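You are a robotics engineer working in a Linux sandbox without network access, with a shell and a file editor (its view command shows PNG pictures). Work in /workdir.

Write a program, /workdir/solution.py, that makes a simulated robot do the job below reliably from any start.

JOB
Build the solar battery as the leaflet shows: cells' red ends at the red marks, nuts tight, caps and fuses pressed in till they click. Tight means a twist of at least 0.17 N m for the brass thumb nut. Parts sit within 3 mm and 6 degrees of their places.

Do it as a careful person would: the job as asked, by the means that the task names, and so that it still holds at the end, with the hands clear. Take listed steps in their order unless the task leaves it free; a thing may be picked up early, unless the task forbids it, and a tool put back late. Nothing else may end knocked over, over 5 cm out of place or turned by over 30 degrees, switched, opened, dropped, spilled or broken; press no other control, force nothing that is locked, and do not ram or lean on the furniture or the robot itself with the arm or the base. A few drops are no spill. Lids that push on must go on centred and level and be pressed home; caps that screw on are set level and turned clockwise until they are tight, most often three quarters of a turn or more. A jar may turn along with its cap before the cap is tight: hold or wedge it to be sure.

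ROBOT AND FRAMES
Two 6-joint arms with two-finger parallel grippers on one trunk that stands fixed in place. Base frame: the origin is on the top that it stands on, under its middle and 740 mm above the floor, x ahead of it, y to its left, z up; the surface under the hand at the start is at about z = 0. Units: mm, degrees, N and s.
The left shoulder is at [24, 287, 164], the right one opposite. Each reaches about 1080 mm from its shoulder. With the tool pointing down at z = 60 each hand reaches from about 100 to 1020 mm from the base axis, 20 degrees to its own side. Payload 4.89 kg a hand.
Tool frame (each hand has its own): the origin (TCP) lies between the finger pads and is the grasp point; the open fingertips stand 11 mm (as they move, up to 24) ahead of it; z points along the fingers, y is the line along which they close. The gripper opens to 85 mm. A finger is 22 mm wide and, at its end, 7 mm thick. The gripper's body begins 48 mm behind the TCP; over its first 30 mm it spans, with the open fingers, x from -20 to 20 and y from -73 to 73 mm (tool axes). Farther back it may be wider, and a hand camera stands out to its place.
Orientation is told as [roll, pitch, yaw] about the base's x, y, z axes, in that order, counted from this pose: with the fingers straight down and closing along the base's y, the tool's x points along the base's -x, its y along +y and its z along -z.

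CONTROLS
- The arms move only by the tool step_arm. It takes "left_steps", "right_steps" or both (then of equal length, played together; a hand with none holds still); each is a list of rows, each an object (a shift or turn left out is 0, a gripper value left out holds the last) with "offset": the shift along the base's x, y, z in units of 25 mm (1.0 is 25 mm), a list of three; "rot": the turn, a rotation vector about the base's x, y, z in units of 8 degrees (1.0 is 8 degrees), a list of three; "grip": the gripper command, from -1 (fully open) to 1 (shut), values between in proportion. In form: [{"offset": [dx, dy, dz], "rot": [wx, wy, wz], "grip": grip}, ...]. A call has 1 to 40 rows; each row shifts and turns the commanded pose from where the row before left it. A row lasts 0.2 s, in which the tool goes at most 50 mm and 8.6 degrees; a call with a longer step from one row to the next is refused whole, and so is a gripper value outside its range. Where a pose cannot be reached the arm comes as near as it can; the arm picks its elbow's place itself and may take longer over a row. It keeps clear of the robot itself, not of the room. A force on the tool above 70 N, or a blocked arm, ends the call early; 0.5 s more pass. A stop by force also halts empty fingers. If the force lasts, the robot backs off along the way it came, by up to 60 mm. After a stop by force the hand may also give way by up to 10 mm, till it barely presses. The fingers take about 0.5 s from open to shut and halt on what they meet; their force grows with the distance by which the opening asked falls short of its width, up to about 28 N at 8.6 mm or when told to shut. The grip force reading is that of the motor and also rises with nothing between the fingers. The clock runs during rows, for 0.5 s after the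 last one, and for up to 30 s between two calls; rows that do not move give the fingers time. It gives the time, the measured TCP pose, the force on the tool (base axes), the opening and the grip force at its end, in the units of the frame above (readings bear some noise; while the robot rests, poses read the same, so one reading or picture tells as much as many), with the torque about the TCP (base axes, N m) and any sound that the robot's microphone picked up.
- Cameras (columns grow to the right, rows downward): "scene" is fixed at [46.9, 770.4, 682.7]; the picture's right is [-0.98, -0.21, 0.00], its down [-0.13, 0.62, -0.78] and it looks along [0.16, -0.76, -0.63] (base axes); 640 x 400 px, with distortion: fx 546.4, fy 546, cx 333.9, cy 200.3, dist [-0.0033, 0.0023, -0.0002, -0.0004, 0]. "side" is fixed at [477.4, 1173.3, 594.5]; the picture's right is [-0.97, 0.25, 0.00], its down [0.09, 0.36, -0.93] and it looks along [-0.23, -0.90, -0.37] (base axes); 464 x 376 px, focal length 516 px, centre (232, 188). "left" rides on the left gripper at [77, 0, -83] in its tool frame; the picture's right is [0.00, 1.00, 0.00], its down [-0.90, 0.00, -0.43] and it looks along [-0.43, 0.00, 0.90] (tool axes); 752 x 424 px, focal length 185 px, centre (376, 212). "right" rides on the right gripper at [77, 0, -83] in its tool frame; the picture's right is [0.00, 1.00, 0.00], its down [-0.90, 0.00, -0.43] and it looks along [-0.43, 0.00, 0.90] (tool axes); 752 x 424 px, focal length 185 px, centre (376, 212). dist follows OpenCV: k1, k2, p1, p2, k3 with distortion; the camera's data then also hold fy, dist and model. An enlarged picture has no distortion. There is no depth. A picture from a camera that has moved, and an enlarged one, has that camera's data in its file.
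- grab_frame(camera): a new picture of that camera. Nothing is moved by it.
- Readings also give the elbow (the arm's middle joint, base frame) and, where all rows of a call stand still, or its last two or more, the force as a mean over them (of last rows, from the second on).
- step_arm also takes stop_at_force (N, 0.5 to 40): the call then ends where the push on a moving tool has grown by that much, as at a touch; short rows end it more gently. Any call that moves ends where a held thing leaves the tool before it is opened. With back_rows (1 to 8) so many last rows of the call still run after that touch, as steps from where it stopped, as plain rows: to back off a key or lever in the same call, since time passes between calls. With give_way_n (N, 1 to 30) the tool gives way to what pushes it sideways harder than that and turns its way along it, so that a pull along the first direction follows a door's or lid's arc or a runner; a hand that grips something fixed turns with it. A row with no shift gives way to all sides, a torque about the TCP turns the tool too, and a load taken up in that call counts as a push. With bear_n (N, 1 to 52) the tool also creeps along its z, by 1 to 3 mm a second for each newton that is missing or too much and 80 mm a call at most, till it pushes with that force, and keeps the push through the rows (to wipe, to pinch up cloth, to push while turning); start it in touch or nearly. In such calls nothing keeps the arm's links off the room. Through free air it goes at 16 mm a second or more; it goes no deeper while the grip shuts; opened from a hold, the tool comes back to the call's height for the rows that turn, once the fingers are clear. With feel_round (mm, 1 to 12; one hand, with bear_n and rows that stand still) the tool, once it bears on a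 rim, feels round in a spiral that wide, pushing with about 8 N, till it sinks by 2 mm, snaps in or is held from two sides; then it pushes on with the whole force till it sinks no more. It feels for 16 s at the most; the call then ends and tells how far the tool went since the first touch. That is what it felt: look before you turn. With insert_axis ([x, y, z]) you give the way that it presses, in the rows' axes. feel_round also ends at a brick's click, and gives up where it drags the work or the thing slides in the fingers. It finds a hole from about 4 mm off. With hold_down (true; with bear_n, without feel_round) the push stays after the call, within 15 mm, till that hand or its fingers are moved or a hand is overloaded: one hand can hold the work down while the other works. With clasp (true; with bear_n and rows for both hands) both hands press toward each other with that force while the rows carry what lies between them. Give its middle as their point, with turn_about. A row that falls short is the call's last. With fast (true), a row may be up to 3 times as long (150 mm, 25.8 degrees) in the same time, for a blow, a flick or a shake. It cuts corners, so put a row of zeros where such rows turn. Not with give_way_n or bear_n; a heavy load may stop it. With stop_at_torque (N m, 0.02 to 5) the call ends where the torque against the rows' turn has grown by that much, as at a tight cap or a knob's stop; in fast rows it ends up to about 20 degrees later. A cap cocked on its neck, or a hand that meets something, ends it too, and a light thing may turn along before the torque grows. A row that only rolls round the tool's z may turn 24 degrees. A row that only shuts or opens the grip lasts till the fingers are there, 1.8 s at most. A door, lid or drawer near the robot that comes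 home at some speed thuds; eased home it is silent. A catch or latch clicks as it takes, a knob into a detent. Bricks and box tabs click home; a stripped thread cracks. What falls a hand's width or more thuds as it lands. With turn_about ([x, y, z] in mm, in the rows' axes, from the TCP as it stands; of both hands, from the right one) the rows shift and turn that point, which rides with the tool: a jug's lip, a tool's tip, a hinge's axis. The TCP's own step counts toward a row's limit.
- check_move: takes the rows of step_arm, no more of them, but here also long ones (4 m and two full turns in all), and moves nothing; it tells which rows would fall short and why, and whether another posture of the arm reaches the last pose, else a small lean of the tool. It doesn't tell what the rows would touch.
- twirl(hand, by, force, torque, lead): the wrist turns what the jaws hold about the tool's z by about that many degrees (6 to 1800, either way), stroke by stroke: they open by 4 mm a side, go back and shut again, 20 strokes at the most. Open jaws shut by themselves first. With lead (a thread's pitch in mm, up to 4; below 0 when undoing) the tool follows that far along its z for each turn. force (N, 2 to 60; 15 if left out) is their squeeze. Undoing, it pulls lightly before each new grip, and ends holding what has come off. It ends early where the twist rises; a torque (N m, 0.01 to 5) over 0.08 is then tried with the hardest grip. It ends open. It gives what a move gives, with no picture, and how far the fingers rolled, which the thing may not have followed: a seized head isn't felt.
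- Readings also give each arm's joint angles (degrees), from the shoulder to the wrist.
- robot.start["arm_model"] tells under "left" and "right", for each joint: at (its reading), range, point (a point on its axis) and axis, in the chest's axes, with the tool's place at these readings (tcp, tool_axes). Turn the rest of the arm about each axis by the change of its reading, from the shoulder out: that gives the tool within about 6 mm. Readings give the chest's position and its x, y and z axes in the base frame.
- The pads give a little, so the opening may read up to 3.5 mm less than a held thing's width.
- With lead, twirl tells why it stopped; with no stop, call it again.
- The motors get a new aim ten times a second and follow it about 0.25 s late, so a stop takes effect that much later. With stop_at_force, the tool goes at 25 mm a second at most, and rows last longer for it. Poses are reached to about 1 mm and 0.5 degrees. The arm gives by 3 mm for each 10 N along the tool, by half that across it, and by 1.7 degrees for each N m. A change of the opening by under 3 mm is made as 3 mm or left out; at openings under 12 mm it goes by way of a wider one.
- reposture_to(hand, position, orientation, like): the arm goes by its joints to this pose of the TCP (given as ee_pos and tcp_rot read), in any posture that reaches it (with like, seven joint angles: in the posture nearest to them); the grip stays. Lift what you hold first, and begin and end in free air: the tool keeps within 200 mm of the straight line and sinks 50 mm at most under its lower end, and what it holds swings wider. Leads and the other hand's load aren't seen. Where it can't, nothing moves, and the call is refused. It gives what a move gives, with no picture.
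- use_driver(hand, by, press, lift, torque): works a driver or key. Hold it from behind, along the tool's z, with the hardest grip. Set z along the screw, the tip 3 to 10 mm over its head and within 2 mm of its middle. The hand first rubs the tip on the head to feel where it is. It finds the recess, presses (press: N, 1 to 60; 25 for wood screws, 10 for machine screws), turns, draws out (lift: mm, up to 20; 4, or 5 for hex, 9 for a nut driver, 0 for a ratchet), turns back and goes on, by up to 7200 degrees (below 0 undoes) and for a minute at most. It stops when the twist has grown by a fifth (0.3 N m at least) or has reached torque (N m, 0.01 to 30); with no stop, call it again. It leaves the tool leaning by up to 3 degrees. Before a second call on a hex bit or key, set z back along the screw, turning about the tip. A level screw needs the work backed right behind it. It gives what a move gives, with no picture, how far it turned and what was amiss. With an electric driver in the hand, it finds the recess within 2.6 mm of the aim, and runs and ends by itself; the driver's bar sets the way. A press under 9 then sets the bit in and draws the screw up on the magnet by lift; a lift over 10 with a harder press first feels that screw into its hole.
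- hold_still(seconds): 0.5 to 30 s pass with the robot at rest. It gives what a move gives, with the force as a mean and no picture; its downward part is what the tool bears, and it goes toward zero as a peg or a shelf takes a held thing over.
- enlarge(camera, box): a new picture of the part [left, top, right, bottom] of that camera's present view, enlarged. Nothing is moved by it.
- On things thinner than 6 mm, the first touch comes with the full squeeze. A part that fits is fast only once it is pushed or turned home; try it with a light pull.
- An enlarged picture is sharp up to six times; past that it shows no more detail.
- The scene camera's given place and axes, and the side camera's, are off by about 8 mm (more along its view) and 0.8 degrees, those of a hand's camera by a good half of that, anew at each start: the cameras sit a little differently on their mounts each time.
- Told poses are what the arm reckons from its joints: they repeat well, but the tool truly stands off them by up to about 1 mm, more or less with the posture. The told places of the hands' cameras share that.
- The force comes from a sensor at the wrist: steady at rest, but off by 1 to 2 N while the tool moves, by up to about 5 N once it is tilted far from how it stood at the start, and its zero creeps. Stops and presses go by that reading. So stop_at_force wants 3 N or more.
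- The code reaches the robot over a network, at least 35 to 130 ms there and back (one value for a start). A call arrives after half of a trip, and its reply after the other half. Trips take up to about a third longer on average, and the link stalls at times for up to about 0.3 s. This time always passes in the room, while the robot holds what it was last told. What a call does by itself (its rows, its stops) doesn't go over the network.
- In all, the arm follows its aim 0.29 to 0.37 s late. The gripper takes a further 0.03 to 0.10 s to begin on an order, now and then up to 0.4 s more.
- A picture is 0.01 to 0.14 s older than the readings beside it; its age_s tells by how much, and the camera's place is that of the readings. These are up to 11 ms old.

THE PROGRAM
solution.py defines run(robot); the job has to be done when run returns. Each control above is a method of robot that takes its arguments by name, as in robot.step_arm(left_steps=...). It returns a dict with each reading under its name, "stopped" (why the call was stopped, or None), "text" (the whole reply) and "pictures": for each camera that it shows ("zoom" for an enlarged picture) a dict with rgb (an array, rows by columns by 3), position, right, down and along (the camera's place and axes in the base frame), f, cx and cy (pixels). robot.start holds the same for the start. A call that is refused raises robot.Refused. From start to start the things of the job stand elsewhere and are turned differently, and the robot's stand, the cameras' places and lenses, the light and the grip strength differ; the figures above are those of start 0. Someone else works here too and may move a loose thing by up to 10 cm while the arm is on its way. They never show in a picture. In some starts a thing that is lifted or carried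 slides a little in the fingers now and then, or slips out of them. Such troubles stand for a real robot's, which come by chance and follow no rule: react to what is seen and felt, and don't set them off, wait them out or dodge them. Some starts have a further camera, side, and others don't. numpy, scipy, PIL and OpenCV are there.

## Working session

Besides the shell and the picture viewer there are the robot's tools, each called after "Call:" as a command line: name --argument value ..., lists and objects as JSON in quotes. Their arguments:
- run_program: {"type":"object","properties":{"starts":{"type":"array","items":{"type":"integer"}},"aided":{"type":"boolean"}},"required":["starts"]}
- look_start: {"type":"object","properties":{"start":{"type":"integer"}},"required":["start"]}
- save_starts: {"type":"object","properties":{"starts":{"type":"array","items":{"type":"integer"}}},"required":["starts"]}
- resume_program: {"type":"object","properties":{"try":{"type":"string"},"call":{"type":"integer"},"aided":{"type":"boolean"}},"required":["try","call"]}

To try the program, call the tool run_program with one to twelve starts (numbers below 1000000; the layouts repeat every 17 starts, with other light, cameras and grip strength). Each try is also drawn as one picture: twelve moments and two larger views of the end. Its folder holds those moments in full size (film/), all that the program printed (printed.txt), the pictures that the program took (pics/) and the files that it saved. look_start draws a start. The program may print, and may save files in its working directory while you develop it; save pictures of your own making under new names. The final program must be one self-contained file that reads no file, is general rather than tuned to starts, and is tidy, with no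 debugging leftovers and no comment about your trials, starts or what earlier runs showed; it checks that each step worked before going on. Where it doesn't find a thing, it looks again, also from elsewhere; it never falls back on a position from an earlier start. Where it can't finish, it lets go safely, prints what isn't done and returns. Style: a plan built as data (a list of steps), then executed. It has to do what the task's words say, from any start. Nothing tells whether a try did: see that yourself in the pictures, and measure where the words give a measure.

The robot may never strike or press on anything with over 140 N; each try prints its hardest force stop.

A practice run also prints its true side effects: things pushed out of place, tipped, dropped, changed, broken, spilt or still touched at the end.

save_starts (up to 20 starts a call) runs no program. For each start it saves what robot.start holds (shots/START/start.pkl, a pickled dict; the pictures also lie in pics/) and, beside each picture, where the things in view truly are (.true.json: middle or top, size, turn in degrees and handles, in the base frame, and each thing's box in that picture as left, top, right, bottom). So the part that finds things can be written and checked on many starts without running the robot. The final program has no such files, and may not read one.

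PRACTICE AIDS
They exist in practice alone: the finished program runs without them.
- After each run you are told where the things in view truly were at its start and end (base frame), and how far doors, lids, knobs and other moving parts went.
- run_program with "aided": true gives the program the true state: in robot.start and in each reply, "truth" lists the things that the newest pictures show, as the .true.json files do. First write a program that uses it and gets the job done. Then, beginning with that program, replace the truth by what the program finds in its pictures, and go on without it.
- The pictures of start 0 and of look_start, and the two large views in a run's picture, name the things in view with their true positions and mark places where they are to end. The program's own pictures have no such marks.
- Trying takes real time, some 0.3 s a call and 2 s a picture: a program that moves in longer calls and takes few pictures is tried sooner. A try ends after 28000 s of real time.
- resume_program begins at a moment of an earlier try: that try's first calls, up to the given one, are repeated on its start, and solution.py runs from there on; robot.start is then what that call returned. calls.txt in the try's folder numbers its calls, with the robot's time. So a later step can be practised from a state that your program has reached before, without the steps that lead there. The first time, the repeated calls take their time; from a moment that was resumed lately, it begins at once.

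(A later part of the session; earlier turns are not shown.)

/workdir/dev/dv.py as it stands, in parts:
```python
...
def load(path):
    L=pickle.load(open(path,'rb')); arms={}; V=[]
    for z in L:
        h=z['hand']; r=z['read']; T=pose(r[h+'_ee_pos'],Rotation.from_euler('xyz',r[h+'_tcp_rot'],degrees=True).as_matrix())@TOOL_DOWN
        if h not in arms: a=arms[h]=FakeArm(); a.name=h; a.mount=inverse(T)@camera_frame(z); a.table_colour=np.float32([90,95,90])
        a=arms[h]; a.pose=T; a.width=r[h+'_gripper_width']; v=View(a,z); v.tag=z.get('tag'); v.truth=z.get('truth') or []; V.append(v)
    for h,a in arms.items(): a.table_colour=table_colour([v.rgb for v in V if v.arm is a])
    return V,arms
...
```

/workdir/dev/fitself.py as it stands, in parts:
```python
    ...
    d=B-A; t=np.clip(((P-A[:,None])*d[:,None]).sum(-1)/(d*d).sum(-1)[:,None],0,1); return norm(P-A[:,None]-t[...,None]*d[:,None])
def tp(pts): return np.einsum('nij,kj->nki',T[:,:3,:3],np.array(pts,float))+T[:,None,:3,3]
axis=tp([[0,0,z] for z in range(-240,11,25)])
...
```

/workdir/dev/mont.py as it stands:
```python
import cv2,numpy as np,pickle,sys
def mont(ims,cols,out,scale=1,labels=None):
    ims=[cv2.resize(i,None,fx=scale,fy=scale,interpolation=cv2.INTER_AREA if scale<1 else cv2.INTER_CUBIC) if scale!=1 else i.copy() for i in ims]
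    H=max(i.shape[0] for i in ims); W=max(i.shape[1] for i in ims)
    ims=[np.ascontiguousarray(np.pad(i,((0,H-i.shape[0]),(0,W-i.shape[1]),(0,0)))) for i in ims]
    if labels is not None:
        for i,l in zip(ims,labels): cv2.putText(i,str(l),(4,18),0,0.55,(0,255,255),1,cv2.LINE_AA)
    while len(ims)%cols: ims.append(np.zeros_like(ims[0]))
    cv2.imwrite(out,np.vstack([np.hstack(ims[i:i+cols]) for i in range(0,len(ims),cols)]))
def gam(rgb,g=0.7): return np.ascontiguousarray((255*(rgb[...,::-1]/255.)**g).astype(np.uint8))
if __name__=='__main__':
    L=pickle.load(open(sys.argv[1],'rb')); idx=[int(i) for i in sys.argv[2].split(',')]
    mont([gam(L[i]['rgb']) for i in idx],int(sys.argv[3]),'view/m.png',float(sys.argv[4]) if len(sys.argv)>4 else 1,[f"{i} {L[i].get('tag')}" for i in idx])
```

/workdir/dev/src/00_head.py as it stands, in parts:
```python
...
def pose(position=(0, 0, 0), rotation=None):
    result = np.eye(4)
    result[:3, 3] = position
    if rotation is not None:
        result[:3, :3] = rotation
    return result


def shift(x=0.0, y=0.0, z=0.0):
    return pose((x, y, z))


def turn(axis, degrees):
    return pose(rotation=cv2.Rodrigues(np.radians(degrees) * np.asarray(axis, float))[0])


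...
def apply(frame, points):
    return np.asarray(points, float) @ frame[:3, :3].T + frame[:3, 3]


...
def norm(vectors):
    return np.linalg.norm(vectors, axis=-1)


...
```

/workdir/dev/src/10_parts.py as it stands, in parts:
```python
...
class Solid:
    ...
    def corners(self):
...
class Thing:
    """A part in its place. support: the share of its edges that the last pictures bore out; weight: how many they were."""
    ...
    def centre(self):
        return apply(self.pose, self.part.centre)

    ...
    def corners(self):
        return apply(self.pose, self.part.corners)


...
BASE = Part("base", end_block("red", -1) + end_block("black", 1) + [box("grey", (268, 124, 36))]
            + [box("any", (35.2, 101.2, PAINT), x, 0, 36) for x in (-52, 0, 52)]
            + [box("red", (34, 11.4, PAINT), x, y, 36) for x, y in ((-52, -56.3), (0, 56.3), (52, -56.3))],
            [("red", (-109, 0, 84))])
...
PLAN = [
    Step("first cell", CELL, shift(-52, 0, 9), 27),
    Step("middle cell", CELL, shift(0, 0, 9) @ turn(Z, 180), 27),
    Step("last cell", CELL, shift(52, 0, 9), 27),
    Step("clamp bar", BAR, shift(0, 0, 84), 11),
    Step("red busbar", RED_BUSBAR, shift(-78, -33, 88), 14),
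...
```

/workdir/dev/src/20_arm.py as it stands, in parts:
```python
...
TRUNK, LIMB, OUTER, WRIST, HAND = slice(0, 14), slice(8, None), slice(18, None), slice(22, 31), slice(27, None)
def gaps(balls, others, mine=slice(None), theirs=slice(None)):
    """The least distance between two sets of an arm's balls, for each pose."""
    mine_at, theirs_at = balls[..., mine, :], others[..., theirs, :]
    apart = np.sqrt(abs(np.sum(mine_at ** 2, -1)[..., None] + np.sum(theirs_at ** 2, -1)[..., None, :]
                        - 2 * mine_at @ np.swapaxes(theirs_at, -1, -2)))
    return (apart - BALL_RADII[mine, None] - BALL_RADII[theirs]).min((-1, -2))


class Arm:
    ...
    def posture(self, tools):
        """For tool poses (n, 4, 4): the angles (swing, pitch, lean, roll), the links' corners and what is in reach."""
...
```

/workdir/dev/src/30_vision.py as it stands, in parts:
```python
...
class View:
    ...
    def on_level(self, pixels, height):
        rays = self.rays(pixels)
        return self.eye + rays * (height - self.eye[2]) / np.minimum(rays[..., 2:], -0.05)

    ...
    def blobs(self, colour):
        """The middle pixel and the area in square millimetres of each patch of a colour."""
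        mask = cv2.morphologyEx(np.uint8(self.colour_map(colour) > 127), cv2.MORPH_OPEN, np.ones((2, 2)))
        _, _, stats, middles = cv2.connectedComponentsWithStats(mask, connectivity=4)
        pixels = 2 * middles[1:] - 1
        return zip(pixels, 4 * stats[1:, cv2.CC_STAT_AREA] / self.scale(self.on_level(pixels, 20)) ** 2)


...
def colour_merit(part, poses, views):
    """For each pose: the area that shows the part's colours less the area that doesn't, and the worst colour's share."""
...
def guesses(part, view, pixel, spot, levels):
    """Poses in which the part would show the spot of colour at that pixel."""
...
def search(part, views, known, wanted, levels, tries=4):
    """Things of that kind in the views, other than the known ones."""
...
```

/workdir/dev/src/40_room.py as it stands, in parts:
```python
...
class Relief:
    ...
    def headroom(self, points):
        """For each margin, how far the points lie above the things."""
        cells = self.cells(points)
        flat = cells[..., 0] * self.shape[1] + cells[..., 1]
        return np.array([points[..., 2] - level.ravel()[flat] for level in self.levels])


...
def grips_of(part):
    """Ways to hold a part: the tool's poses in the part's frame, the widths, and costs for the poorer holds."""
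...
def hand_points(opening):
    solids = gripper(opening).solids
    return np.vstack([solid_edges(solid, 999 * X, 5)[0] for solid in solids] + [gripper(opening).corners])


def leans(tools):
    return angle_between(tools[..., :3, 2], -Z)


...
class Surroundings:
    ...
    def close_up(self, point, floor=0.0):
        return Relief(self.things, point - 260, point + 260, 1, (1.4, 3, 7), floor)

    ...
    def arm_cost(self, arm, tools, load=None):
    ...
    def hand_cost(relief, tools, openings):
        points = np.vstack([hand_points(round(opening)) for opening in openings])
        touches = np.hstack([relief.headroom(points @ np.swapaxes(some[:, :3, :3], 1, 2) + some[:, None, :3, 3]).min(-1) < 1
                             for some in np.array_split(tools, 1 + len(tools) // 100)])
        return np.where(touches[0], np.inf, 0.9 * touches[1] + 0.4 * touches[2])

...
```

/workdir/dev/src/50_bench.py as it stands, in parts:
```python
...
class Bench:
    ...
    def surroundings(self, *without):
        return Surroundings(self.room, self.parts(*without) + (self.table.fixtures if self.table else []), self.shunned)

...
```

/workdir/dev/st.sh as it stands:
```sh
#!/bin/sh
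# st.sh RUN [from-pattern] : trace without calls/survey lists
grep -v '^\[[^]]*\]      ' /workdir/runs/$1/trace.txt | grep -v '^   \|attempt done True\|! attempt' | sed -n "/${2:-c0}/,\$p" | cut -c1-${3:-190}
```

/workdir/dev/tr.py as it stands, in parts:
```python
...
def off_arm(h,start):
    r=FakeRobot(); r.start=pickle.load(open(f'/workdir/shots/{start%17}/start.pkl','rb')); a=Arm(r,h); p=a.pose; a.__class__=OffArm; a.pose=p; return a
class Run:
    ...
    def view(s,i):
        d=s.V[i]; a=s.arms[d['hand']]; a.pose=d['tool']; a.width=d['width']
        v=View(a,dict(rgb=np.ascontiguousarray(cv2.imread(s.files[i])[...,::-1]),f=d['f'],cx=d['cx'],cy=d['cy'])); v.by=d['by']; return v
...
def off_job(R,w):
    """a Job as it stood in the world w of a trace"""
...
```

Call:
run_program --starts '[12]'

```text
start 12: the program ran to its end; ended at 161 s after 1501 calls; force stops 0; side effects: none; picture: runs/019_start12/film.png
truly, at the start (base frame, mm): battery base middle [390.0, -60.0, 51.0], turned -90.0 degrees; blue battery cell middle [450.0, 325.0, 52.0], turned -90.0 degrees; blue battery cell middle [450.0, 245.0, 52.0], turned -90.0 degrees; blue battery cell middle [426.0, 165.0, 52.0], turned -146.0 degrees; red busbar middle [355.0, 203.0, 11.0], turned 96.0 degrees; orange busbar middle [325.0, 335.0, 11.0], turned 0.0 degrees; orange busbar middle [286.0, 30.0, 5.0], turned 69.0 degrees; black busbar middle [325.0, 275.0, 11.0], turned 0.0 degrees; white clamp bar middle [365.0, -315.0, 11.0], turned 0.0 degrees; clear terminal guard middle [365.0, -425.0, 41.0], turned 0.0 degrees; brass thumb nut middle [160.0, 325.0, 9.0], turned 151.0 degrees; brass thumb nut middle [237.0, 293.0, 15.0], turned -158.0 degrees; brass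 thumb nut middle [162.0, 243.0, 9.0], turned -19.0 degrees; brass thumb nut middle [164.0, 175.0, 9.0], turned 39.0 degrees; brass thumb nut middle [240.0, -260.0, 15.0], turned 90.0 degrees; brass thumb nut middle [292.0, -260.0, 15.0], turned 90.0 degrees
truly, at the end (base frame, mm): battery base middle [390.0, -60.0, 51.0], turned -90.0 degrees; blue battery cell middle [450.0, 325.0, 52.0], turned -90.0 degrees; blue battery cell middle [450.0, 245.0, 52.0], turned -90.0 degrees; blue battery cell middle [426.0, 165.0, 52.0], turned -146.0 degrees; red busbar middle [355.0, 203.0, 11.0], turned 96.0 degrees; orange busbar middle [325.0, 335.0, 11.0], turned 0.0 degrees; orange busbar middle [286.0, 30.0, 5.0], turned 69.0 degrees; black busbar middle [325.0, 275.0, 11.0], turned 0.0 degrees; white clamp bar middle [365.0, -315.0, 11.0], turned 0.0 degrees; clear terminal guard middle [365.0, -425.0, 41.0], turned 0.0 degrees; brass thumb nut middle [160.0, 325.0, 9.0], turned 151.0 degrees; brass thumb nut middle [237.0, 293.0, 15.0], turned -158.0 degrees; brass thumb nut middle [162.0, 243.0, 9.0], turned -19.0 degrees; brass thumb nut middle [164.0, 175.0, 9.0], turned 39.0 degrees; brass thumb nut middle [240.0, -260.0, 15.0], turned 90.0 degrees; brass thumb nut middle [292.0, -260.0, 15.0], turned 90.0 degrees
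213.2637004852295
```

```bash
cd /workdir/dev
cat > fs2.py <<'EOF'
from tr import *
import re, collections
a=off_arm('left',12)
out=pickle.load(open('/workdir/runs/019_start12/self.pkl','rb'))
print(collections.Counter(re.sub(r'short by.*','',o[1])[:90] for o in out).most_common(12))
out=[o for o in out if o[1].startswith('every') or 'short: row 6 (' in o[1]]
T=np.array([o[0] for o in out]); bad=np.array(['short' in o[1] for o in out]); an,c,ok=a.posture(T)
balls=a.balls(T); g=gaps(balls,balls,HAND,TRUNK); span=norm(c[:,5]-a.root)
print(len(T),bad.sum())
for lo,hi in((-5,10),(10,22),(22,30),(30,40),(40,50),(50,70),(70,300)):
    print(f'g {lo}..{hi}',' '.join(f'{s0}:{bad[m].sum()}/{m.sum()}' for s0,s1 in((0,135),(135,150),(150,165),(165,180),(180,200),(200,230),(230,600)) for m in [(g>=lo)&(g<hi)&(span>=s0)&(span<s1)]))
def dseg(P,A,B):
    d=B-A; t=np.clip(((P-A[:,None])*d[:,None]).sum(-1)/(d*d).sum(-1)[:,None],0,1); return norm(P-A[:,None]-t[...,None]*d[:,None])
def tp(pts): return np.einsum('nij,kj->nki',T[:,:3,:3],np.array(pts,float))+T[:,None,:3,3]
G={'w1':c[:,5:6],'kn':c[:,6:7],'wr':c[:,7:8],'a190':tp([[0,0,-190]]),'a140':tp([[0,0,-140]]),'a95':tp([[0,0,-95]]),'tip':tp([[0,0,0]]),'knk':tp([[0,50,-50],[0,-50,-50]]),'cam':tp([[80,0,-96]]),'box':tp([[-44,0,-100]])}
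C={'col':(c[:,0],c[:,1]),'sh':(c[:,1],c[:,2]),'up':(c[:,2],c[:,3])}
D=np.array([[dseg(G[k],*C[j]).min(1) for j in C] for k in G])
for k,d in zip(G,D): print(k,np.round(np.sort(d[:,~bad],1)[:,[0,2,8]]).tolist())
lim=np.sort(D[:,:,~bad],2)[:,:,1]
cl=(D-lim[:,:,None]).min((0,1)); print('bad clear',np.sort(cl[bad])[-30:].round())
EOF
python3 fs2.py
```

```text
[('every row is in reach', 871), ("left hand would fall short: row 6 (row 6: the arm would meet the robot's body; ", 510), ("left hand would fall short: row 5, 6 (row 5: the arm would meet the robot's body; ", 98), ("left hand would fall short: row 5 (row 5: the arm would meet the robot's body; ", 7), ('left hand would fall short: row 5, 6 (row 5: joint 6 at its end (1 is at the shoulder); ', 6), ('left hand would fall short: row 6 (row 6: joint 6 at its end (1 is at the shoulder); ', 4), ('left hand would fall short: row 5 (row 5: joint 6 at its end (1 is at the shoulder); ', 3), ("left hand would fall short: row 4, 5, 6 (row 4: the arm would meet the robot's body; ", 1)]
1385 514
g -5..10 0:63/63 135:10/10 150:6/9 165:3/5 180:9/10 200:10/17 230:16/24
g 10..22 0:53/53 135:6/6 150:3/8 165:3/8 180:2/8 200:2/18 230:9/24
g 22..30 0:30/30 135:6/6 150:1/3 165:0/4 180:1/11 200:1/19 230:3/28
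g 30..40 0:62/62 135:16/16 150:0/7 165:0/10 180:1/11 200:1/13 230:2/26
g 40..50 0:34/34 135:9/9 150:0/6 165:0/6 180:0/7 200:0/11 230:0/46
g 50..70 0:66/66 135:16/18 150:0/14 165:0/18 180:1/16 200:0/30 230:1/61
g 70..300 0:30/30 135:35/42 150:1/64 165:0/94 180:2/131 200:0/173 230:0/0
w1 [[144.0, 146.0, 150.0], [145.0, 146.0, 150.0], [192.0, 193.0, 195.0]]
kn [[197.0, 198.0, 201.0], [145.0, 146.0, 150.0], [134.0, 135.0, 138.0]]
wr [[245.0, 253.0, 259.0], [205.0, 215.0, 221.0], [185.0, 206.0, 220.0]]
a190 [[218.0, 223.0, 230.0], [177.0, 185.0, 190.0], [177.0, 185.0, 190.0]]
a140 [[180.0, 191.0, 207.0], [157.0, 161.0, 168.0], [157.0, 161.0, 169.0]]
a95 [[147.0, 168.0, 182.0], [140.0, 145.0, 154.0], [144.0, 147.0, 155.0]]
tip [[103.0, 111.0, 124.0], [104.0, 106.0, 118.0], [104.0, 108.0, 128.0]]
knk [[115.0, 123.0, 132.0], [100.0, 106.0, 113.0], [109.0, 113.0, 117.0]]
cam [[117.0, 119.0, 135.0], [101.0, 103.0, 106.0], [101.0, 105.0, 111.0]]
box [[124.0, 151.0, 163.0], [111.0, 115.0, 124.0], [111.0, 115.0, 128.0]]
bad clear [ 2.  2.  2.  2.  2.  2.  2.  2.  3.  3.  4.  4.  5.  6.  8.  9.  9. 10.
 11. 13. 13. 14. 18. 23. 24. 25. 28. 29. 34. 45.]
```

```bash
cd /workdir/dev; grep -A8 'survey cpu' ../runs/017_start2/trace.txt | tail -32 | cut -c1-120; ./st.sh 017_start4 '== red cap' 150 | head -40; ./st.sh 017_start5 'v11[0-9]' 150 | tail -22
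```

```text
   orange busbar(324.9,155.1,10.5 t0 y-0 q0.83)
   orange busbar(325.1,335.1,11.6 t0 y0 q0.85)
--
[c541 v153] survey cpu19 base(337.2,-74.8,50.6 t0 y0 q0.78) back 540.00 3 
   guard(365.3,-424.7,39.6 t0 y-180 q0.82)
   cell(-35.0,13.8,18.2 t90 y-17 q0.46)
   yellow fuse(505.1,-209.7,4.9 t90 y169 q0.75)
   green fuse(448.1,-259.5,22.2 t0 y91 q0.87)
   black cap(437.7,-608.4,11.2 t90 y-63 q0.52)
[c542 v153]      r step_ 24  [481.8,-707.1,157.7] [0.2,0.1,-90.] F [0.5,1.7,-0.5] w 85.10
[c544 v154]      r step_ 12  [385.2,-593.4,157.1] [0.,0.,-89.9] F [0.8,-0.7,-0.4] w 85.10
[c546 v155]      r step_ 12  [486.3,-708.,175.6] [-0.1,0.1,-89.9] F [0.7,0.4,0.2] w 85.10
--
[c575 v169] survey cpu32 base(337.8,-74.3,50.6 t0 y0 q0.78) back 540.00 3 
   guard(364.9,-425.1,39.8 t0 y-0 q0.82)
   green fuse(448.1,-259.5,22.2 t0 y91 q0.84)
   yellow fuse(505.8,-209.6,3.6 t90 y168 q0.72)
   black cap(202.0,-20.4,13.5 t0 y10 q0.46)
[c576 v169]      r step_ 12  [214.5,39.9,188.6] [-0.2,-20.1,30.3] F [1.,0.5,-0.7] w 85.10
[c578 v170]      r step_ 12  [145.8,-126.8,188.9] [0.,-20.1,30.3] F [0.2,0.5,-0.4] w 85.10
[c580 v171]      r step_ 12  [208.4,41.4,209.3] [-0.2,-20.,30.3] F [0.5,-0.2,-0.3] w 85.10
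[c582 v172]      r step_ 12  [132.3,-140.8,208.9] [0.,-20.2,29.8] F [0.6,1.1,-0.9] w 85.10
--
[c609 v185] survey cpu33 base(337.3,-74.6,50.6 t0 y0 q0.78) back 540.00 3 
   guard(365.3,-425.7,39.7 t1 y-180 q0.75)
   yellow fuse(506.1,-210.3,3.7 t90 y168 q0.78)
   green fuse(447.9,-259.8,22.7 t0 y90 q0.76)
   black cap(-85.2,59.7,13.9 t90 y-158 q0.48)
   black cap(-90.6,103.4,13.5 t90 y-120 q0.47)
[c610 v185]      r step_ 24  [342.8,-707.4,270.6] [0.4,-0.3,-32.7] F [0.6,0.4,0.3] w 85.10
[c611 v185]      l step_ 36  [48.3,-59.1,181.2] [1.8,16.3,-137.6] F [0.4,0.9,0.2] w 85.10 left hand out of reach, approa
[c611 v185]   ! inspect the left hand was stopped on its way
[c450 v125] == red cap
[c454 v127]   inspect red cap(344.1,-259.4,14.0 t0 y2 q0.75) -> red cap(344.0,-259.1,14.4 t0 y-5 q0.78) cpu1.3
[c454 v127]   choose right cost 0.49  lean 0.02 0.33 open 36.00 to [454.3,-144.1,91.2] cpu0.5
[c459 v128]   picked red cap(344.0,-259.8,14.1 t1 y-5 q0.76) w 20.10
[c462 v129]   line_up base [0.6,-0.3,0.,0.3,-0.1,0.2] 0.68 inhand [-0.7,0.,0.8,0.1,-0.1,-0.] 0.81 tool [454.9,-144.9,121.8]
[c471 v131]   check [0.6,0.3,-1.7,0.9,-0.3,-0.] 0.84 base [-0.,0.1,0.1,0.,0.,-0.1] 0.70
[c471 v131] == black cap
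[c475 v133]   inspect black cap(396.0,-259.3,13.8 t0 y20 q0.64) -> black cap(395.9,-259.2,14.2 t0 y12 q0.76) cpu1.6
[c475 v133]   choose right cost 0.47  lean 0.03 0.38 open 36.00 to [400.3,66.5,91.] cpu0.7
[c480 v134]   picked black cap(396.1,-259.5,13.9 t1 y12 q0.65) w 20.10
[c483 v135]   line_up base [-0.5,0.,-0.4,-0.3,0.2,0.] 0.79 inhand [-2.1,0.2,2.,0.,-2.3,0.] 0.92 tool [400.2,66.3,122.8]
[c497 v137]   check [-0.1,-0.6,-1.2,-0.2,0.1,-0.] 0.89 base [0.1,-0.3,-0.,-0.2,0.2,0.1] 0.81
[c497 v137] == green fuse
[c501 v139]   inspect green fuse(447.6,-205.3,4.9 t90 y-127 q0.75) -> green fuse(447.3,-205.5,5.4 t90 y-127 q0.71) cpu1.4
[c501 v139]   ! choose the green fuse can't be reached
[c501 v139] == green fuse
[c505 v141]   inspect green fuse(447.3,-205.5,5.4 t90 y-127 q0.51) -> green fuse(447.4,-205.5,5.7 t90 y-128 q0.70) cpu1.6
[c505 v141]   ! choose the green fuse can't be reached
[c505 v141] == green fuse
[c509 v143]   inspect green fuse(447.4,-205.5,5.7 t90 y-128 q0.50) -> green fuse(447.1,-205.2,5.2 t90 y-128 q0.68) cpu1.7
[c509 v143]   ! choose the green fuse can't be reached
[c509 v143] == green fuse
[c513 v145]   inspect green fuse(447.1,-205.2,5.2 t90 y-128 q0.48) -> green fuse(447.4,-205.3,4.6 t90 y-128 q0.70) cpu1.6
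[c513 v145]   ! choose the green fuse can't be reached
[c513 v145] == green fuse
[c517 v147]   inspect green fuse(447.4,-205.3,4.6 t90 y-128 q0.50) -> green fuse(447.3,-205.4,4.9 t90 y-128 q0.72) cpu1.7
[c517 v147]   ! choose the green fuse can't be reached
[c517 v147] == green fuse
[c521 v149]   inspect green fuse(447.3,-205.4,4.9 t90 y-128 q0.52) -> green fuse(447.4,-205.3,5.2 t90 y-128 q0.70) cpu1.8
[c521 v149]   ! choose the green fuse can't be reached
[c521 v149] == green fuse
[c525 v151]   inspect green fuse(447.4,-205.3,5.2 t90 y-128 q0.50) -> green fuse(447.3,-205.4,5.0 t90 y-128 q0.70) cpu1.5
[c525 v151]   ! choose the green fuse can't be reached
[c525 v151] == green fuse
[c529 v153]   inspect green fuse(447.3,-205.4,5.0 t90 y-128 q0.50) -> green fuse(447.2,-205.3,4.9 t90 y-128 q0.70) cpu1.6
[c529 v153]   ! choose the green fuse can't be reached
[c529 v153] == green fuse
[c533 v155]   inspect green fuse(447.2,-205.3,4.9 t90 y-128 q0.50) -> green fuse(447.2,-205.3,5.4 t90 y-128 q0.70) cpu1.3
[c533 v155]   ! choose the green fuse can't be reached
[c533 v155] == green fuse
[c434 v124] == nut 6
[c438 v126]   inspect thumb nut(188.3,457.6,11.3 t91 y-105 q0.60) -> thumb nut(188.4,457.5,10.6 t90 y-105 q0.74) cpu3.0
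[c438 v126]   ! choose the thumb nut can't be reached
[c438 v126] == nut 6
[c442 v128]   inspect thumb nut(188.4,457.5,10.6 t90 y-105 q0.54) -> thumb nut(188.3,457.5,10.5 t90 y-105 q0.72) cpu2.8
[c442 v128]   ! choose the thumb nut can't be reached
[c442 v128] == nut 6
[c446 v130]   inspect thumb nut(188.3,457.5,10.5 t90 y-105 q0.52) -> thumb nut(188.5,457.7,10.7 t90 y-106 q0.72) cpu3.6
[c446 v130]   ! choose the thumb nut can't be reached
[c446 v130] == nut 6
[c450 v132]   inspect thumb nut(188.5,457.7,10.7 t90 y-106 q0.52) -> thumb nut(188.6,457.8,11.0 t90 y-105 q0.71) cpu3.9
[c450 v132]   ! choose the thumb nut can't be reached
[c450 v132] == nut 6
[c454 v134]   inspect thumb nut(188.6,457.8,11.0 t90 y-105 q0.51) -> thumb nut(188.2,457.5,10.3 t90 y-104 q0.71) cpu2.7
[c454 v134]   ! choose the thumb nut can't be reached
[c454 v134] == nut 6
[c458 v136]   inspect thumb nut(188.2,457.5,10.3 t90 y-104 q0.51) -> thumb nut(188.3,457.8,10.9 t90 y-105 q0.71) cpu3.6
[c458 v136]   ! choose the thumb nut can't be reached
[c458 v136] == nut 6
[c462 v138]   inspect thumb nut(188.3,457.8,10.9 t90 y-105 q0.51) -> thumb nut(188.4,457.6,10.5 t90 y-104 q0.72) cpu2.6
[c462 v138]   ! choose the thumb nut can't be reached
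[c463 v138] real 2382 cpu 106 MB 161 robot 1753.10
```

```bash
cd /workdir/dev; ./st.sh 017_start12 c0 150 | grep -n -B3 -A3 'base is not' | head -70; cat dv.py | head -60
```

```text
1-[c0 v0] == first cell
2:[c26 v12]   ! survey the base is not to be seen
3-[c26 v12] == first cell
4:[c52 v24]   ! survey the base is not to be seen
5-[c52 v24] == first cell
6-[c90 v42] calibrate right True [-1.,-1.3,-5.2,-0.4,-0.1,0.1] base(390.1,-59.7,50.6 t0 y-90 q0.00)
7-[c103 v48] calibrate left True [2.1,-0.5,-3.6,0.2,0.4,0.2] base(390.4,-59.8,50.6 t0 y-90 q0.00)
--
57-[c268 v98]   line_up base [-0.1,-0.3,-0.2,0.1,-0.1,0.1] 0.74 inhand [-0.1,-0.2,-0.1,-0.,-1.1,-0.] 0.56 tool [357.1,-87.2,114.]
58-[c276 v100]   check [0.,-0.3,0.6,0.,-0.,0.3] 0.66 base [-0.,0.3,0.3,-0.,0.1,-0.1] 0.75
59-[c276 v100] == black busbar
60:[c301 v112]   ! survey the base is not to be seen
61-[c301 v112] == black busbar
62-[c327 v124] survey cpu34 base(390.5,-59.7,50.7 t0 y-90 q0.75) back 612.00 3 
63-[c332 v126]   inspect black busbar(324.9,274.9,11.9 t0 y0 q0.64) -> black busbar(325.0,275.1,11.1 t0 y0 q0.69) cpu0.9
"""offline helpers: load logs as Views, overlays"""
import pickle,sys,glob,time,numpy as np,cv2
sys.path.insert(0,'/workdir/dev')
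from mont import mont,gam
for f in sorted(glob.glob('/workdir/dev/src/*.py')): exec(compile(open(f).read(),f,'exec'))
class FakeArm: pass
def load(path):
    L=pickle.load(open(path,'rb')); arms={}; V=[]
    for z in L:
        h=z['hand']; r=z['read']; T=pose(r[h+'_ee_pos'],Rotation.from_euler('xyz',r[h+'_tcp_rot'],degrees=True).as_matrix())@TOOL_DOWN
        if h not in arms: a=arms[h]=FakeArm(); a.name=h; a.mount=inverse(T)@camera_frame(z); a.table_colour=np.float32([90,95,90])
        a=arms[h]; a.pose=T; a.width=r[h+'_gripper_width']; v=View(a,z); v.tag=z.get('tag'); v.truth=z.get('truth') or []; V.append(v)
    for h,a in arms.items(): a.table_colour=table_colour([v.rgb for v in V if v.arm is a])
    return V,arms
def draw(v,things,k=1,crop=None,others=None,group=False):
    im=gam(v.rgb); pts=[]
    for t in ([things] if group else [[t] for t in things]):
        o=Outline(v,t,[x for x in (others or things) if x not in t])
        if len(o.points): pts+=[(u,w) for u,w in zip(v.project(apply(t[0].pose,o.points)),o.weights)]
    off=np.zeros(2)
    if crop is not None:
        c,r=crop; c=np.clip(v.project(c).astype(int),r,v.size-r); off=c-r; im=im[c[1]-r:c[1]+r,c[0]-r:c[0]+r]
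    im=np.ascontiguousarray(cv2.resize(im,None,fx=k,fy=k,interpolation=cv2.INTER_CUBIC))
    for u,w in pts:
        u=(u-off+.5)*k-.5
        if abs(u).max()<3000: cv2.circle(im,(int(u[0]*16),int(u[1]*16)),14,(0,255,0) if w==1 else (255,255,0),-1,cv2.LINE_AA,4)
    return im
NAMES={'battery base':BASE,'blue battery cell':CELL,'red busbar':RED_BUSBAR,'orange busbar':ORANGE_BUSBAR,'black busbar':BLACK_BUSBAR,'white clamp bar':BAR,'clear terminal guard':GUARD,'brass thumb nut':NUT,'red post cap':RED_CAP,'black post cap':BLACK_CAP,'green fuse':GREEN_FUSE,'yellow fuse':YELLOW_FUSE}
def truth_things(items):
    d={(t['name'],tuple(np.round(np.array(t['centre'])/8))):t for t in items if t['name'] in NAMES}
    return [Thing(NAMES[t['name']],shift(*t['centre'])@turn(Z,t['yaw'])@shift(*-NAMES[t['name']].centre)) for t in d.values()]
D=lambda t:f"{t.part.name}({t.centre[0]:.1f},{t.centre[1]:.1f},{t.centre[2]:.1f} t{t.tilt:.0f} y{np.degrees(np.arctan2(t.pose[1,0],t.pose[0,0])):.0f} q{t.support:.2f} w{t.weight:.0f})"
def drawq(v,group,others,k=1,reach=1):
    """edge points coloured by how well they are borne out (green good, red bad), with the found edge"""
    im=np.ascontiguousarray(cv2.resize(gam(v.rgb),None,fx=k,fy=k,interpolation=cv2.INTER_CUBIC)); o=Outline(v,group,others)
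    if len(o.points):
        o.measure(group[0].pose,reach); m,p,_=o.misses(group[0].pose); near=np.exp(-0.5*(m/np.hypot(0.6,0.8/v.scale(p)))**2)
        for u,f,w,a,b,c in zip(v.project(p),o.found,o.weights,near,o.strength,o.agreement):
            col=(0,255,0) if a*b*(.3+.7*c)>.6 else (255,0,0) if b<.6 else (0,0,255) if a<.7 else (0,255,255)
            u,f=(u+.5)*k-.5,(f+.5)*k-.5; cv2.line(im,tuple(np.int32(u*16)),tuple(np.int32(f*16)),col,1,cv2.LINE_AA,4); cv2.circle(im,tuple(np.int32(u*16)),30 if w==1 else 14,col,-1,cv2.LINE_AA,4)
    return im
```

```bash
cd /workdir/dev; cat > t22.py <<'EOF'
from tr import *
R=Run(sys.argv[1]); w=[w for n,w in R.E if n=='choose'][-1]; j=off_job(R,w)
step=next(s for s in PLAN if s.label==sys.argv[2]); thing=[t for t in j.loose if t.part is step.part][0]
print([D(t) for t in j.loose]); print(thing.pose.round(2), thing.corners[:,2].min())
for f in j.table.fixtures: print(f.part.name,f.centre.round(),np.ptp(f.corners,axis=0).round())
ar=j.surroundings(thing); G,W,C=grips_of(thing.part); tools=thing.pose@G
rel=ar.close_up(thing.centre,max(0.0,min(thing.corners[:,2].min(),6)))
us=np.flatnonzero((leans(tools)<52)&(abs(tools[:,2,1])<.35)); print(len(G),len(us))
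for i in us[:int(sys.argv[3]) if len(sys.argv)>3 else 999]:
    t=tools[i:i+1]; print(i,'lean',leans(t).round(),'own',leans(G[i]).round(),'w',W[i],'c',C[i].round(2),'low',apply(t[0],hand_points(round(W[i])))[:,2].min().round(1),'hand',ar.hand_cost(rel,t,(W[i],W[i]+8)),'arm',[ar.arm_cost(a,t).round(1)[0] for a in j.arms]) if ar.hand_cost(rel,t,(W[i],W[i]+8))[0]<9 or len(sys.argv)>4 else 0
EOF
python3 t22.py 017_start4 'green fuse' | head -70; python3 tr.py 017_start4 137,138 2 1
```

```text
['guard(365.4,-424.4,39.3 t0 y0 q0.86 w0)', 'yellow fuse(492.0,-259.4,23.7 t0 y90 q0.80 w0)', 'green fuse(447.1,-205.4,5.3 t90 y-128 q0.53 w0)']
[[  -0.61   -0.     -0.79  451.42]
 [  -0.79    0.      0.61 -208.73]
 [  -0.      1.     -0.      5.31]
 [   0.      0.      0.      1.  ]] 0.8013057875755125
tray [366. 246.   5.] [310. 270.  10.]
tray [ 366. -302.    5.] [310. 150.  10.]
leaflet [636. -58. 115.] [199. 448. 235.]
1696 204
```

View /workdir/view/m.png

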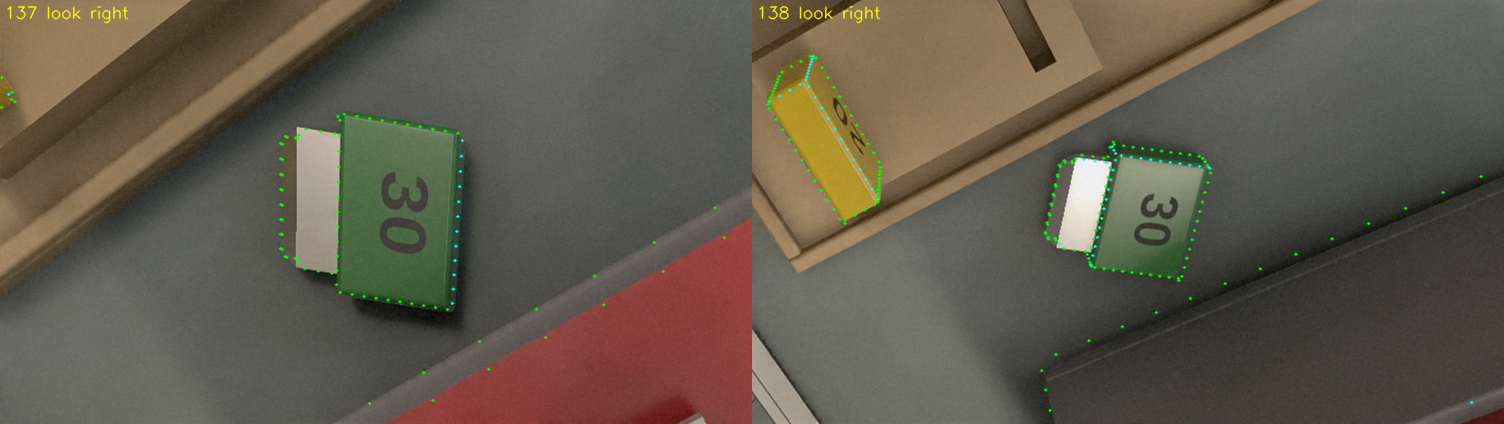

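```bash
cd /workdir/dev; cat > t22.py <<'EOF'
from tr import *
R=Run(sys.argv[1]); w=[w for n,w in R.E if n=='choose'][-1]; j=off_job(R,w)
step=next(s for s in PLAN if s.label==sys.argv[2]); thing=[t for t in j.loose if t.part is step.part][0]
ar=j.surroundings(thing); G,W,C=grips_of(thing.part); tools=thing.pose@G
print(D(j.base))
rel=ar.close_up(thing.centre,max(0.0,min(thing.corners[:,2].min(),6)))
us=np.flatnonzero((leans(tools)<52)&(abs(tools[:,2,1])<.35)); print(len(G),len(us))
for i in us[::2]:
    t=tools[i]; P=apply(t,np.vstack([hand_points(round(W[i])),hand_points(round(W[i]+8))])); h=rel.headroom(P)[0]
    if P[:,2].min()>1.5: print(i,'lean',leans(t).round(),'own',leans(G[i]).round(),'w',W[i],'c',C[i].round(2),'low',P[:,2].min().round(1),'worst',h.min().round(1),P[h.argmin()].round(),'arm',[ar.arm_cost(a,t[None]).round(1)[0] for a in j.arms])
EOF
python3 t22.py 017_start4 'green fuse' | head -50; python3 -c "
import json;d=json.load(open('/workdir/shots/5/pics/000_scene.true.json'));print(str(d)[:900])"; ls /workdir/shots/5/pics
```

```text
base(427.7,-38.9,50.8 t0 y87 q0.00 w0)
1696 204
1434 lean 45.0 own 135.0 w 28.0 c 2.44 low 2.4 worst -58.8 [ 460. -176.   14.] arm [np.float64(inf), np.float64(2.0)]
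1448 lean 30.0 own 120.0 w 28.0 c 2.84 low 2.3 worst -50.3 [ 467. -172.   35.] arm [np.float64(inf), np.float64(1.3)]
1456 lean 30.0 own 120.0 w 28.0 c 2.55 low 3.5 worst -57.7 [ 448. -174.   15.] arm [np.float64(inf), np.float64(1.3)]
1468 lean 30.0 own 120.0 w 28.0 c 2.7 low 3.4 worst -69.7 [ 443. -171.   15.] arm [np.float64(inf), np.float64(1.3)]
1482 lean 15.0 own 105.0 w 28.0 c 2.67 low 4.6 worst -56.9 [ 459. -176.   16.] arm [np.float64(inf), np.float64(0.6)]
1484 lean 15.0 own 105.0 w 28.0 c 2.72 low 3.3 worst -53.8 [ 467. -171.   31.] arm [np.float64(inf), np.float64(0.6)]
1486 lean 15.0 own 105.0 w 28.0 c 1.83 low 3.1 worst -58.4 [ 459. -175.   14.] arm [np.float64(inf), np.float64(0.6)]
1488 lean 15.0 own 105.0 w 28.0 c 2.17 low 4.4 worst -64.2 [ 461. -153.   45.] arm [np.float64(inf), np.float64(0.6)]
1490 lean 15.0 own 105.0 w 28.0 c 2.13 low 1.8 worst -55.2 [ 467. -171.   30.] arm [np.float64(inf), np.float64(0.6)]
1494 lean 15.0 own 105.0 w 28.0 c 0.98 low 1.7 worst -59.8 [ 459. -175.   13.] arm [np.float64(inf), np.float64(0.6)]
1496 lean 15.0 own 105.0 w 28.0 c 1.68 low 3.0 worst -65.6 [ 461. -153.   44.] arm [np.float64(inf), np.float64(0.6)]
1500 lean 15.0 own 105.0 w 28.0 c 2.73 low 4.3 worst -74.1 [ 442. -170.   11.] arm [np.float64(inf), np.float64(0.6)]
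1514 lean 0.0 own 90.0 w 28.0 c 0.94 low 4.8 worst -71.4 [ 455. -153.   38.] arm [np.float64(inf), np.float64(0.0)]
1516 lean 0.0 own 90.0 w 28.0 c 0.3 low 3.3 worst -72.9 [ 455. -153.   36.] arm [np.float64(inf), np.float64(0.0)]
1518 lean 15.0 own 75.0 w 28.0 c 2.67 low 4.6 worst -75.1 [ 448. -148.   34.] arm [np.float64(inf), np.float64(inf)]
1520 lean 15.0 own 75.0 w 28.0 c 2.72 low 3.3 worst -76.4 [ 445. -145.   33.] arm [np.float64(inf), np.float64(inf)]
1522 lean 15.0 own 75.0 w 28.0 c 1.83 low 3.1 worst -76.5 [ 449. -148.   33.] arm [np.float64(inf), np.float64(inf)]
1524 lean 15.0 own 75.0 w 28.0 c 2.13 low 1.8 worst -77.8 [ 445. -145.   31.] arm [np.float64(inf), np.float64(inf)]
1526 lean 15.0 own 75.0 w 28.0 c 2.17 low 4.4 worst -75.2 [ 453. -151.   34.] arm [np.float64(inf), np.float64(inf)]
1530 lean 15.0 own 75.0 w 28.0 c 0.98 low 1.7 worst -78.0 [ 449. -149.   31.] arm [np.float64(inf), np.float64(inf)]
1534 lean 15.0 own 75.0 w 28.0 c 1.68 low 3.0 worst -76.7 [ 453. -152.   33.] arm [np.float64(inf), np.float64(inf)]
1538 lean 15.0 own 75.0 w 28.0 c 2.73 low 4.3 worst -75.4 [ 457. -155.   34.] arm [np.float64(inf), np.float64(inf)]
1550 lean 30.0 own 60.0 w 28.0 c 2.84 low 2.3 worst -81.6 [ 445. -145.   28.] arm [np.float64(inf), np.float64(inf)]
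1560 lean 30.0 own 60.0 w 28.0 c 2.55 low 3.5 worst -81.6 [ 447. -147.   28.] arm [np.float64(inf), np.float64(inf)]
1572 lean 30.0 own 60.0 w 28.0 c 2.7 low 3.4 worst -81.7 [ 452. -151.   27.] arm [np.float64(inf), np.float64(inf)]
1606 lean 45.0 own 45.0 w 28.0 c 2.44 low 2.4 worst -89.8 [ 449. -148.   19.] arm [np.float64(inf), np.float64(inf)]
{'time_s': 0.0, 'things': [{'name': 'battery base', 'centre': [399.0, 55.0, 51.0], 'size': [268.0, 124.0, 102.0], 'yaw': -91.0, 'tilt': 0, 'foot_top_z': [0.0, 102.0], 'box': [288, 177, 400, 270]}, {'name': 'blue battery cell', 'centre': [427.0, 433.0, 52.0], 'size': [34.0, 100.0, 91.0], 'yaw': 87.0, 'tilt': 0, 'foot_top_z': [6.0, 97.0], 'box': [214, 130, 250, 173]}, {'name': 'blue battery cell', 'centre': [450.0, 345.0, 52.0], 'size': [34.0, 100.0, 91.0], 'yaw': -90.0, 'tilt': 0, 'foot_top_z': [6.0, 97.0], 'box': [246, 138, 278, 182]}, {'name': 'blue battery cell', 'centre': [450.0, 265.0, 52.0], 'size': [34.0, 100.0, 91.0], 'yaw': -90.0, 'tilt': 0, 'foot_top_z': [6.0, 97.0], 'box': [272, 151, 302, 194]}, {'name': 'red busbar', 'centre': [354.0, 259.0, 11.0], 'size': [70.0, 19.0, 10.0], 'yaw': -135.0, 'tilt': 0, 'foot_top_z': [6.0, 16.0], 'box': [266, 194, 277, 218]}, {'name': 'orange bu
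000_left.json
000_left.png
000_left.true.json
000_right.json
000_right.png
000_right.true.json
000_scene.json
000_scene.png
000_scene.true.json
000_side.json
000_side.png
000_side.true.json
```

```bash
cd /workdir/dev; cat > t23.py <<'EOF'
from tr import *
R=Run('017_start12')
truth=Thing(BASE,shift(390,-60)@turn(Z,-90))
for rng in (range(0,12),range(12,24),range(100,112)):
  V=[R.view(i) for i in rng]
  for h in ('left','right'):
    R.arms[h].mount=R.V[rng[0]]['world']['mounts'][h]
    views=[v for v in V if v.arm.name==h]
    for i,v in zip(rng,V):
        if v.arm.name!=h: continue
        for px,area in v.blobs('red'):
            if area>800:
                G=list(guesses(BASE,v,px,np.array(BASE.spots[0][1]),(0,)))
                print(i,h,px.round(),round(area),v.on_level(px,84).round(),[D(Thing(BASE,g)) for g in G], colour_merit(BASE,truth.pose[None],[v]))
    print(h,[D(t) for t in search(BASE,views,[],lambda p:True,(0,))])
EOF
python3 t23.py; python3 tr.py 017_start12 4,5,6,7,8,9,10,11 4 0.6 x
```

```text
1 left [ 74. 258.] 904 [424. 331.  84.] [] (array([0.]), array([0.]))
3 left [ 21. 229.] 4496 [405.  67.  84.] ['base(422.9,-54.0,50.7 t0 y-76 q0.00 w0)', 'base(299.7,38.2,50.7 t0 y167 q0.00 w0)'] (array([944.36486577]), array([0.99442755]))
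3 left [227. 242.] 837 [413. 196.  84.] [] (array([944.36486577]), array([0.99442755]))
3 left [310. 258.] 850 [423. 248.  84.] [] (array([944.36486577]), array([0.99442755]))
3 left [431. 256.] 880 [422. 326.  84.] [] (array([944.36486577]), array([0.99442755]))
5 left [371. 208.] 6600 [392.  52.  84.] ['base(397.6,-57.4,50.7 t0 y-90 q0.00 w0)'] (array([2384.51341016]), array([0.76963132]))
5 left [589. 239.] 873 [412. 191.  84.] [] (array([2384.51341016]), array([0.76963132]))
5 left [670. 254.] 966 [421. 245.  84.] [] (array([2384.51341016]), array([0.76963132]))
left []
9 right [721. 209.] 5256 [394.  34.  84.] ['base(389.0,-65.1,50.7 t0 y-89 q0.00 w0)', 'base(383.9,152.9,50.7 t0 y92 q0.00 w0)', 'base(304.9,25.4,50.7 t0 y-150 q0.00 w0)'] (array([3402.82670902]), array([0.8141347]))
9 right [431. 399.] 824 [ 525. -141.   84.] [] (array([3402.82670902]), array([0.8141347]))
11 right [366. 194.] 6584 [385.  49.  84.] ['base(390.1,-60.0,50.7 t0 y-89 q0.00 w0)'] (array([3992.06041306]), array([0.92350325]))
11 right [586. 229.] 897 [406. 187.  84.] [] (array([3992.06041306]), array([0.92350325]))
11 right [666. 245.] 990 [415. 240.  84.] [] (array([3992.06041306]), array([0.92350325]))
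right []
13 left [ 21. 176.] 975 [424. 254.  84.] [] (array([0.]), array([0.]))
13 left [123. 203.] 900 [423. 332.  84.] [] (array([0.]), array([0.]))
15 left [102. 183.] 900 [412. 200.  84.] [] (array([0.]), array([0.]))
15 left [167. 215.] 916 [423. 250.  84.] [] (array([0.]), array([0.]))
15 left [262. 241.] 838 [422. 329.  84.] [] (array([0.]), array([0.]))
16 left [178. 397.] 2181 [357.  56.  84.] ['base(405.9,-49.3,50.7 t0 y-83 q0.00 w0)', 'base(426.5,150.9,50.7 t0 y76 q0.00 w0)'] (array([110.47786022]), array([0.5859684]))
17 left [217. 183.] 7567 [389.  53.  84.] ['base(394.3,-56.1,50.7 t0 y-90 q0.00 w0)'] (array([793.84760883]), array([0.67660917]))
17 left [380. 260.] 921 [413. 195.  84.] [] (array([793.84760883]), array([0.67660917]))
17 left [434. 286.] 833 [422. 248.  84.] [] (array([793.84760883]), array([0.67660917]))
17 left [ 39. 311.] 999 [536. -92.  84.] [] (array([793.84760883]), array([0.67660917]))
17 left [516. 308.] 814 [421. 326.  84.] [] (array([793.84760883]), array([0.67660917]))
left []
19 right [707. 325.] 6715 [391.  32.  84.] ['base(386.3,-72.2,50.7 t0 y-90 q0.00 w0)', 'base(363.3,142.1,50.7 t0 y102 q0.00 w0)', 'base(272.2,72.9,50.7 t0 y-179 q0.00 w0)'] (array([3085.76147744]), array([0.75173907]))
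21 right [485. 256.] 7046 [385.  45.  84.] ['base(390.5,-63.7,50.7 t0 y-89 q0.00 w0)'] (array([4316.47099546]), array([0.88412869]))
21 right [615. 317.] 888 [406. 183.  84.] [] (array([4316.47099546]), array([0.88412869]))
21 right [658. 340.] 821 [415. 234.  84.] [] (array([4316.47099546]), array([0.88412869]))
21 right [260. 358.] 868 [ 530. -126.   84.] [] (array([4316.47099546]), array([0.88412869]))
21 right [727. 359.] 802 [415. 310.  84.] [] (array([4316.47099546]), array([0.88412869]))
22 right [175. 394.] 2670 [354.  51.  84.] ['base(418.3,145.9,50.7 t0 y76 q0.00 w0)', 'base(402.8,-54.4,50.7 t0 y-80 q0.00 w0)', 'base(463.8,17.0,50.7 t0 y-31 q0.00 w0)'] (array([919.2597959]), array([0.86683812]))
23 right [212. 172.] 7732 [382.  49.  84.] ['base(387.2,-60.1,50.7 t0 y-91 q0.00 w0)'] (array([2508.68152034]), array([0.94401773]))
23 right [377. 251.] 834 [406. 190.  84.] [] (array([2508.68152034]), array([0.94401773]))
23 right [431. 278.] 834 [416. 243.  84.] [] (array([2508.68152034]), array([0.94401773]))
23 right [ 30. 303.] 1064 [529. -98.  84.] [] (array([2508.68152034]), array([0.94401773]))
23 right [513. 300.] 849 [415. 321.  84.] [] (array([2508.68152034]), array([0.94401773]))
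right []
102 left [ 12. 250.] 3548 [370.  66.  84.] ['base(421.5,-52.6,50.7 t0 y-45 q0.00 w0)', 'base(331.2,-59.6,50.7 t0 y-125 q0.00 w0)'] (array([750.65613005]), array([0.95759192]))
103 left [76. 65.] 7355 [400.  57.  84.] ['base(389.4,-57.5,50.7 t0 y-91 q0.00 w0)'] (array([1376.7823943]), array([0.90415503]))
104 left [213. 370.] 5956 [380.  43.  84.] ['base(389.9,-61.2,50.7 t0 y-90 q0.00 w0)', 'base(420.8,162.0,50.7 t0 y93 q0.00 w0)', 'base(557.0,45.4,50.7 t0 y-21 q0.00 w0)'] (array([2036.81920857]), array([0.72963513]))
105 left [328. 196.] 7228 [382.  42.  84.] ['base(392.8,-61.4,50.7 t0 y-90 q0.00 w0)'] (array([2623.82824661]), array([0.77011415]))
105 left [127. 258.] 1096 [ 533. -108.   84.] [] (array([2623.82824661]), array([0.77011415]))
left ['base(390.3,-59.7,51.8 t0 y-90 q0.47 w605)']
107 right [675. 385.] 3596 [356.  31.  84.] ['base(465.3,31.4,50.7 t0 y-2 q0.00 w0)', 'base(387.3,155.9,50.7 t0 y91 q0.00 w0)'] (array([1706.65781039]), array([0.60694413]))
109 right [519. 315.] 6760 [383.  41.  84.] ['base(388.0,-58.2,50.7 t0 y-90 q0.00 w0)'] (array([3228.52923246]), array([0.79275451]))
109 right [315. 352.] 927 [ 534. -135.   84.] [] (array([3228.52923246]), array([0.79275451]))
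110 right [212. 369.] 6093 [378.  42.  84.] ['base(388.7,-61.8,50.7 t0 y-90 q0.00 w0)', 'base(399.0,161.4,50.7 t0 y91 q0.00 w0)'] (array([1831.51650391]), array([0.73825415]))
110 right [ 20. 410.] 819 [ 514. -108.   84.] [] (array([1831.51650391]), array([0.73825415]))
111 right [331. 195.] 7643 [381.  41.  84.] ['base(409.1,-58.8,50.7 t0 y-79 q0.00 w0)'] (array([2931.46733018]), array([0.81036103]))
111 right [131. 258.] 1172 [ 532. -108.   84.] [] (array([2931.46733018]), array([0.81036103]))
right ['base(390.0,-59.4,51.1 t0 y-90 q0.51 w941)']
```

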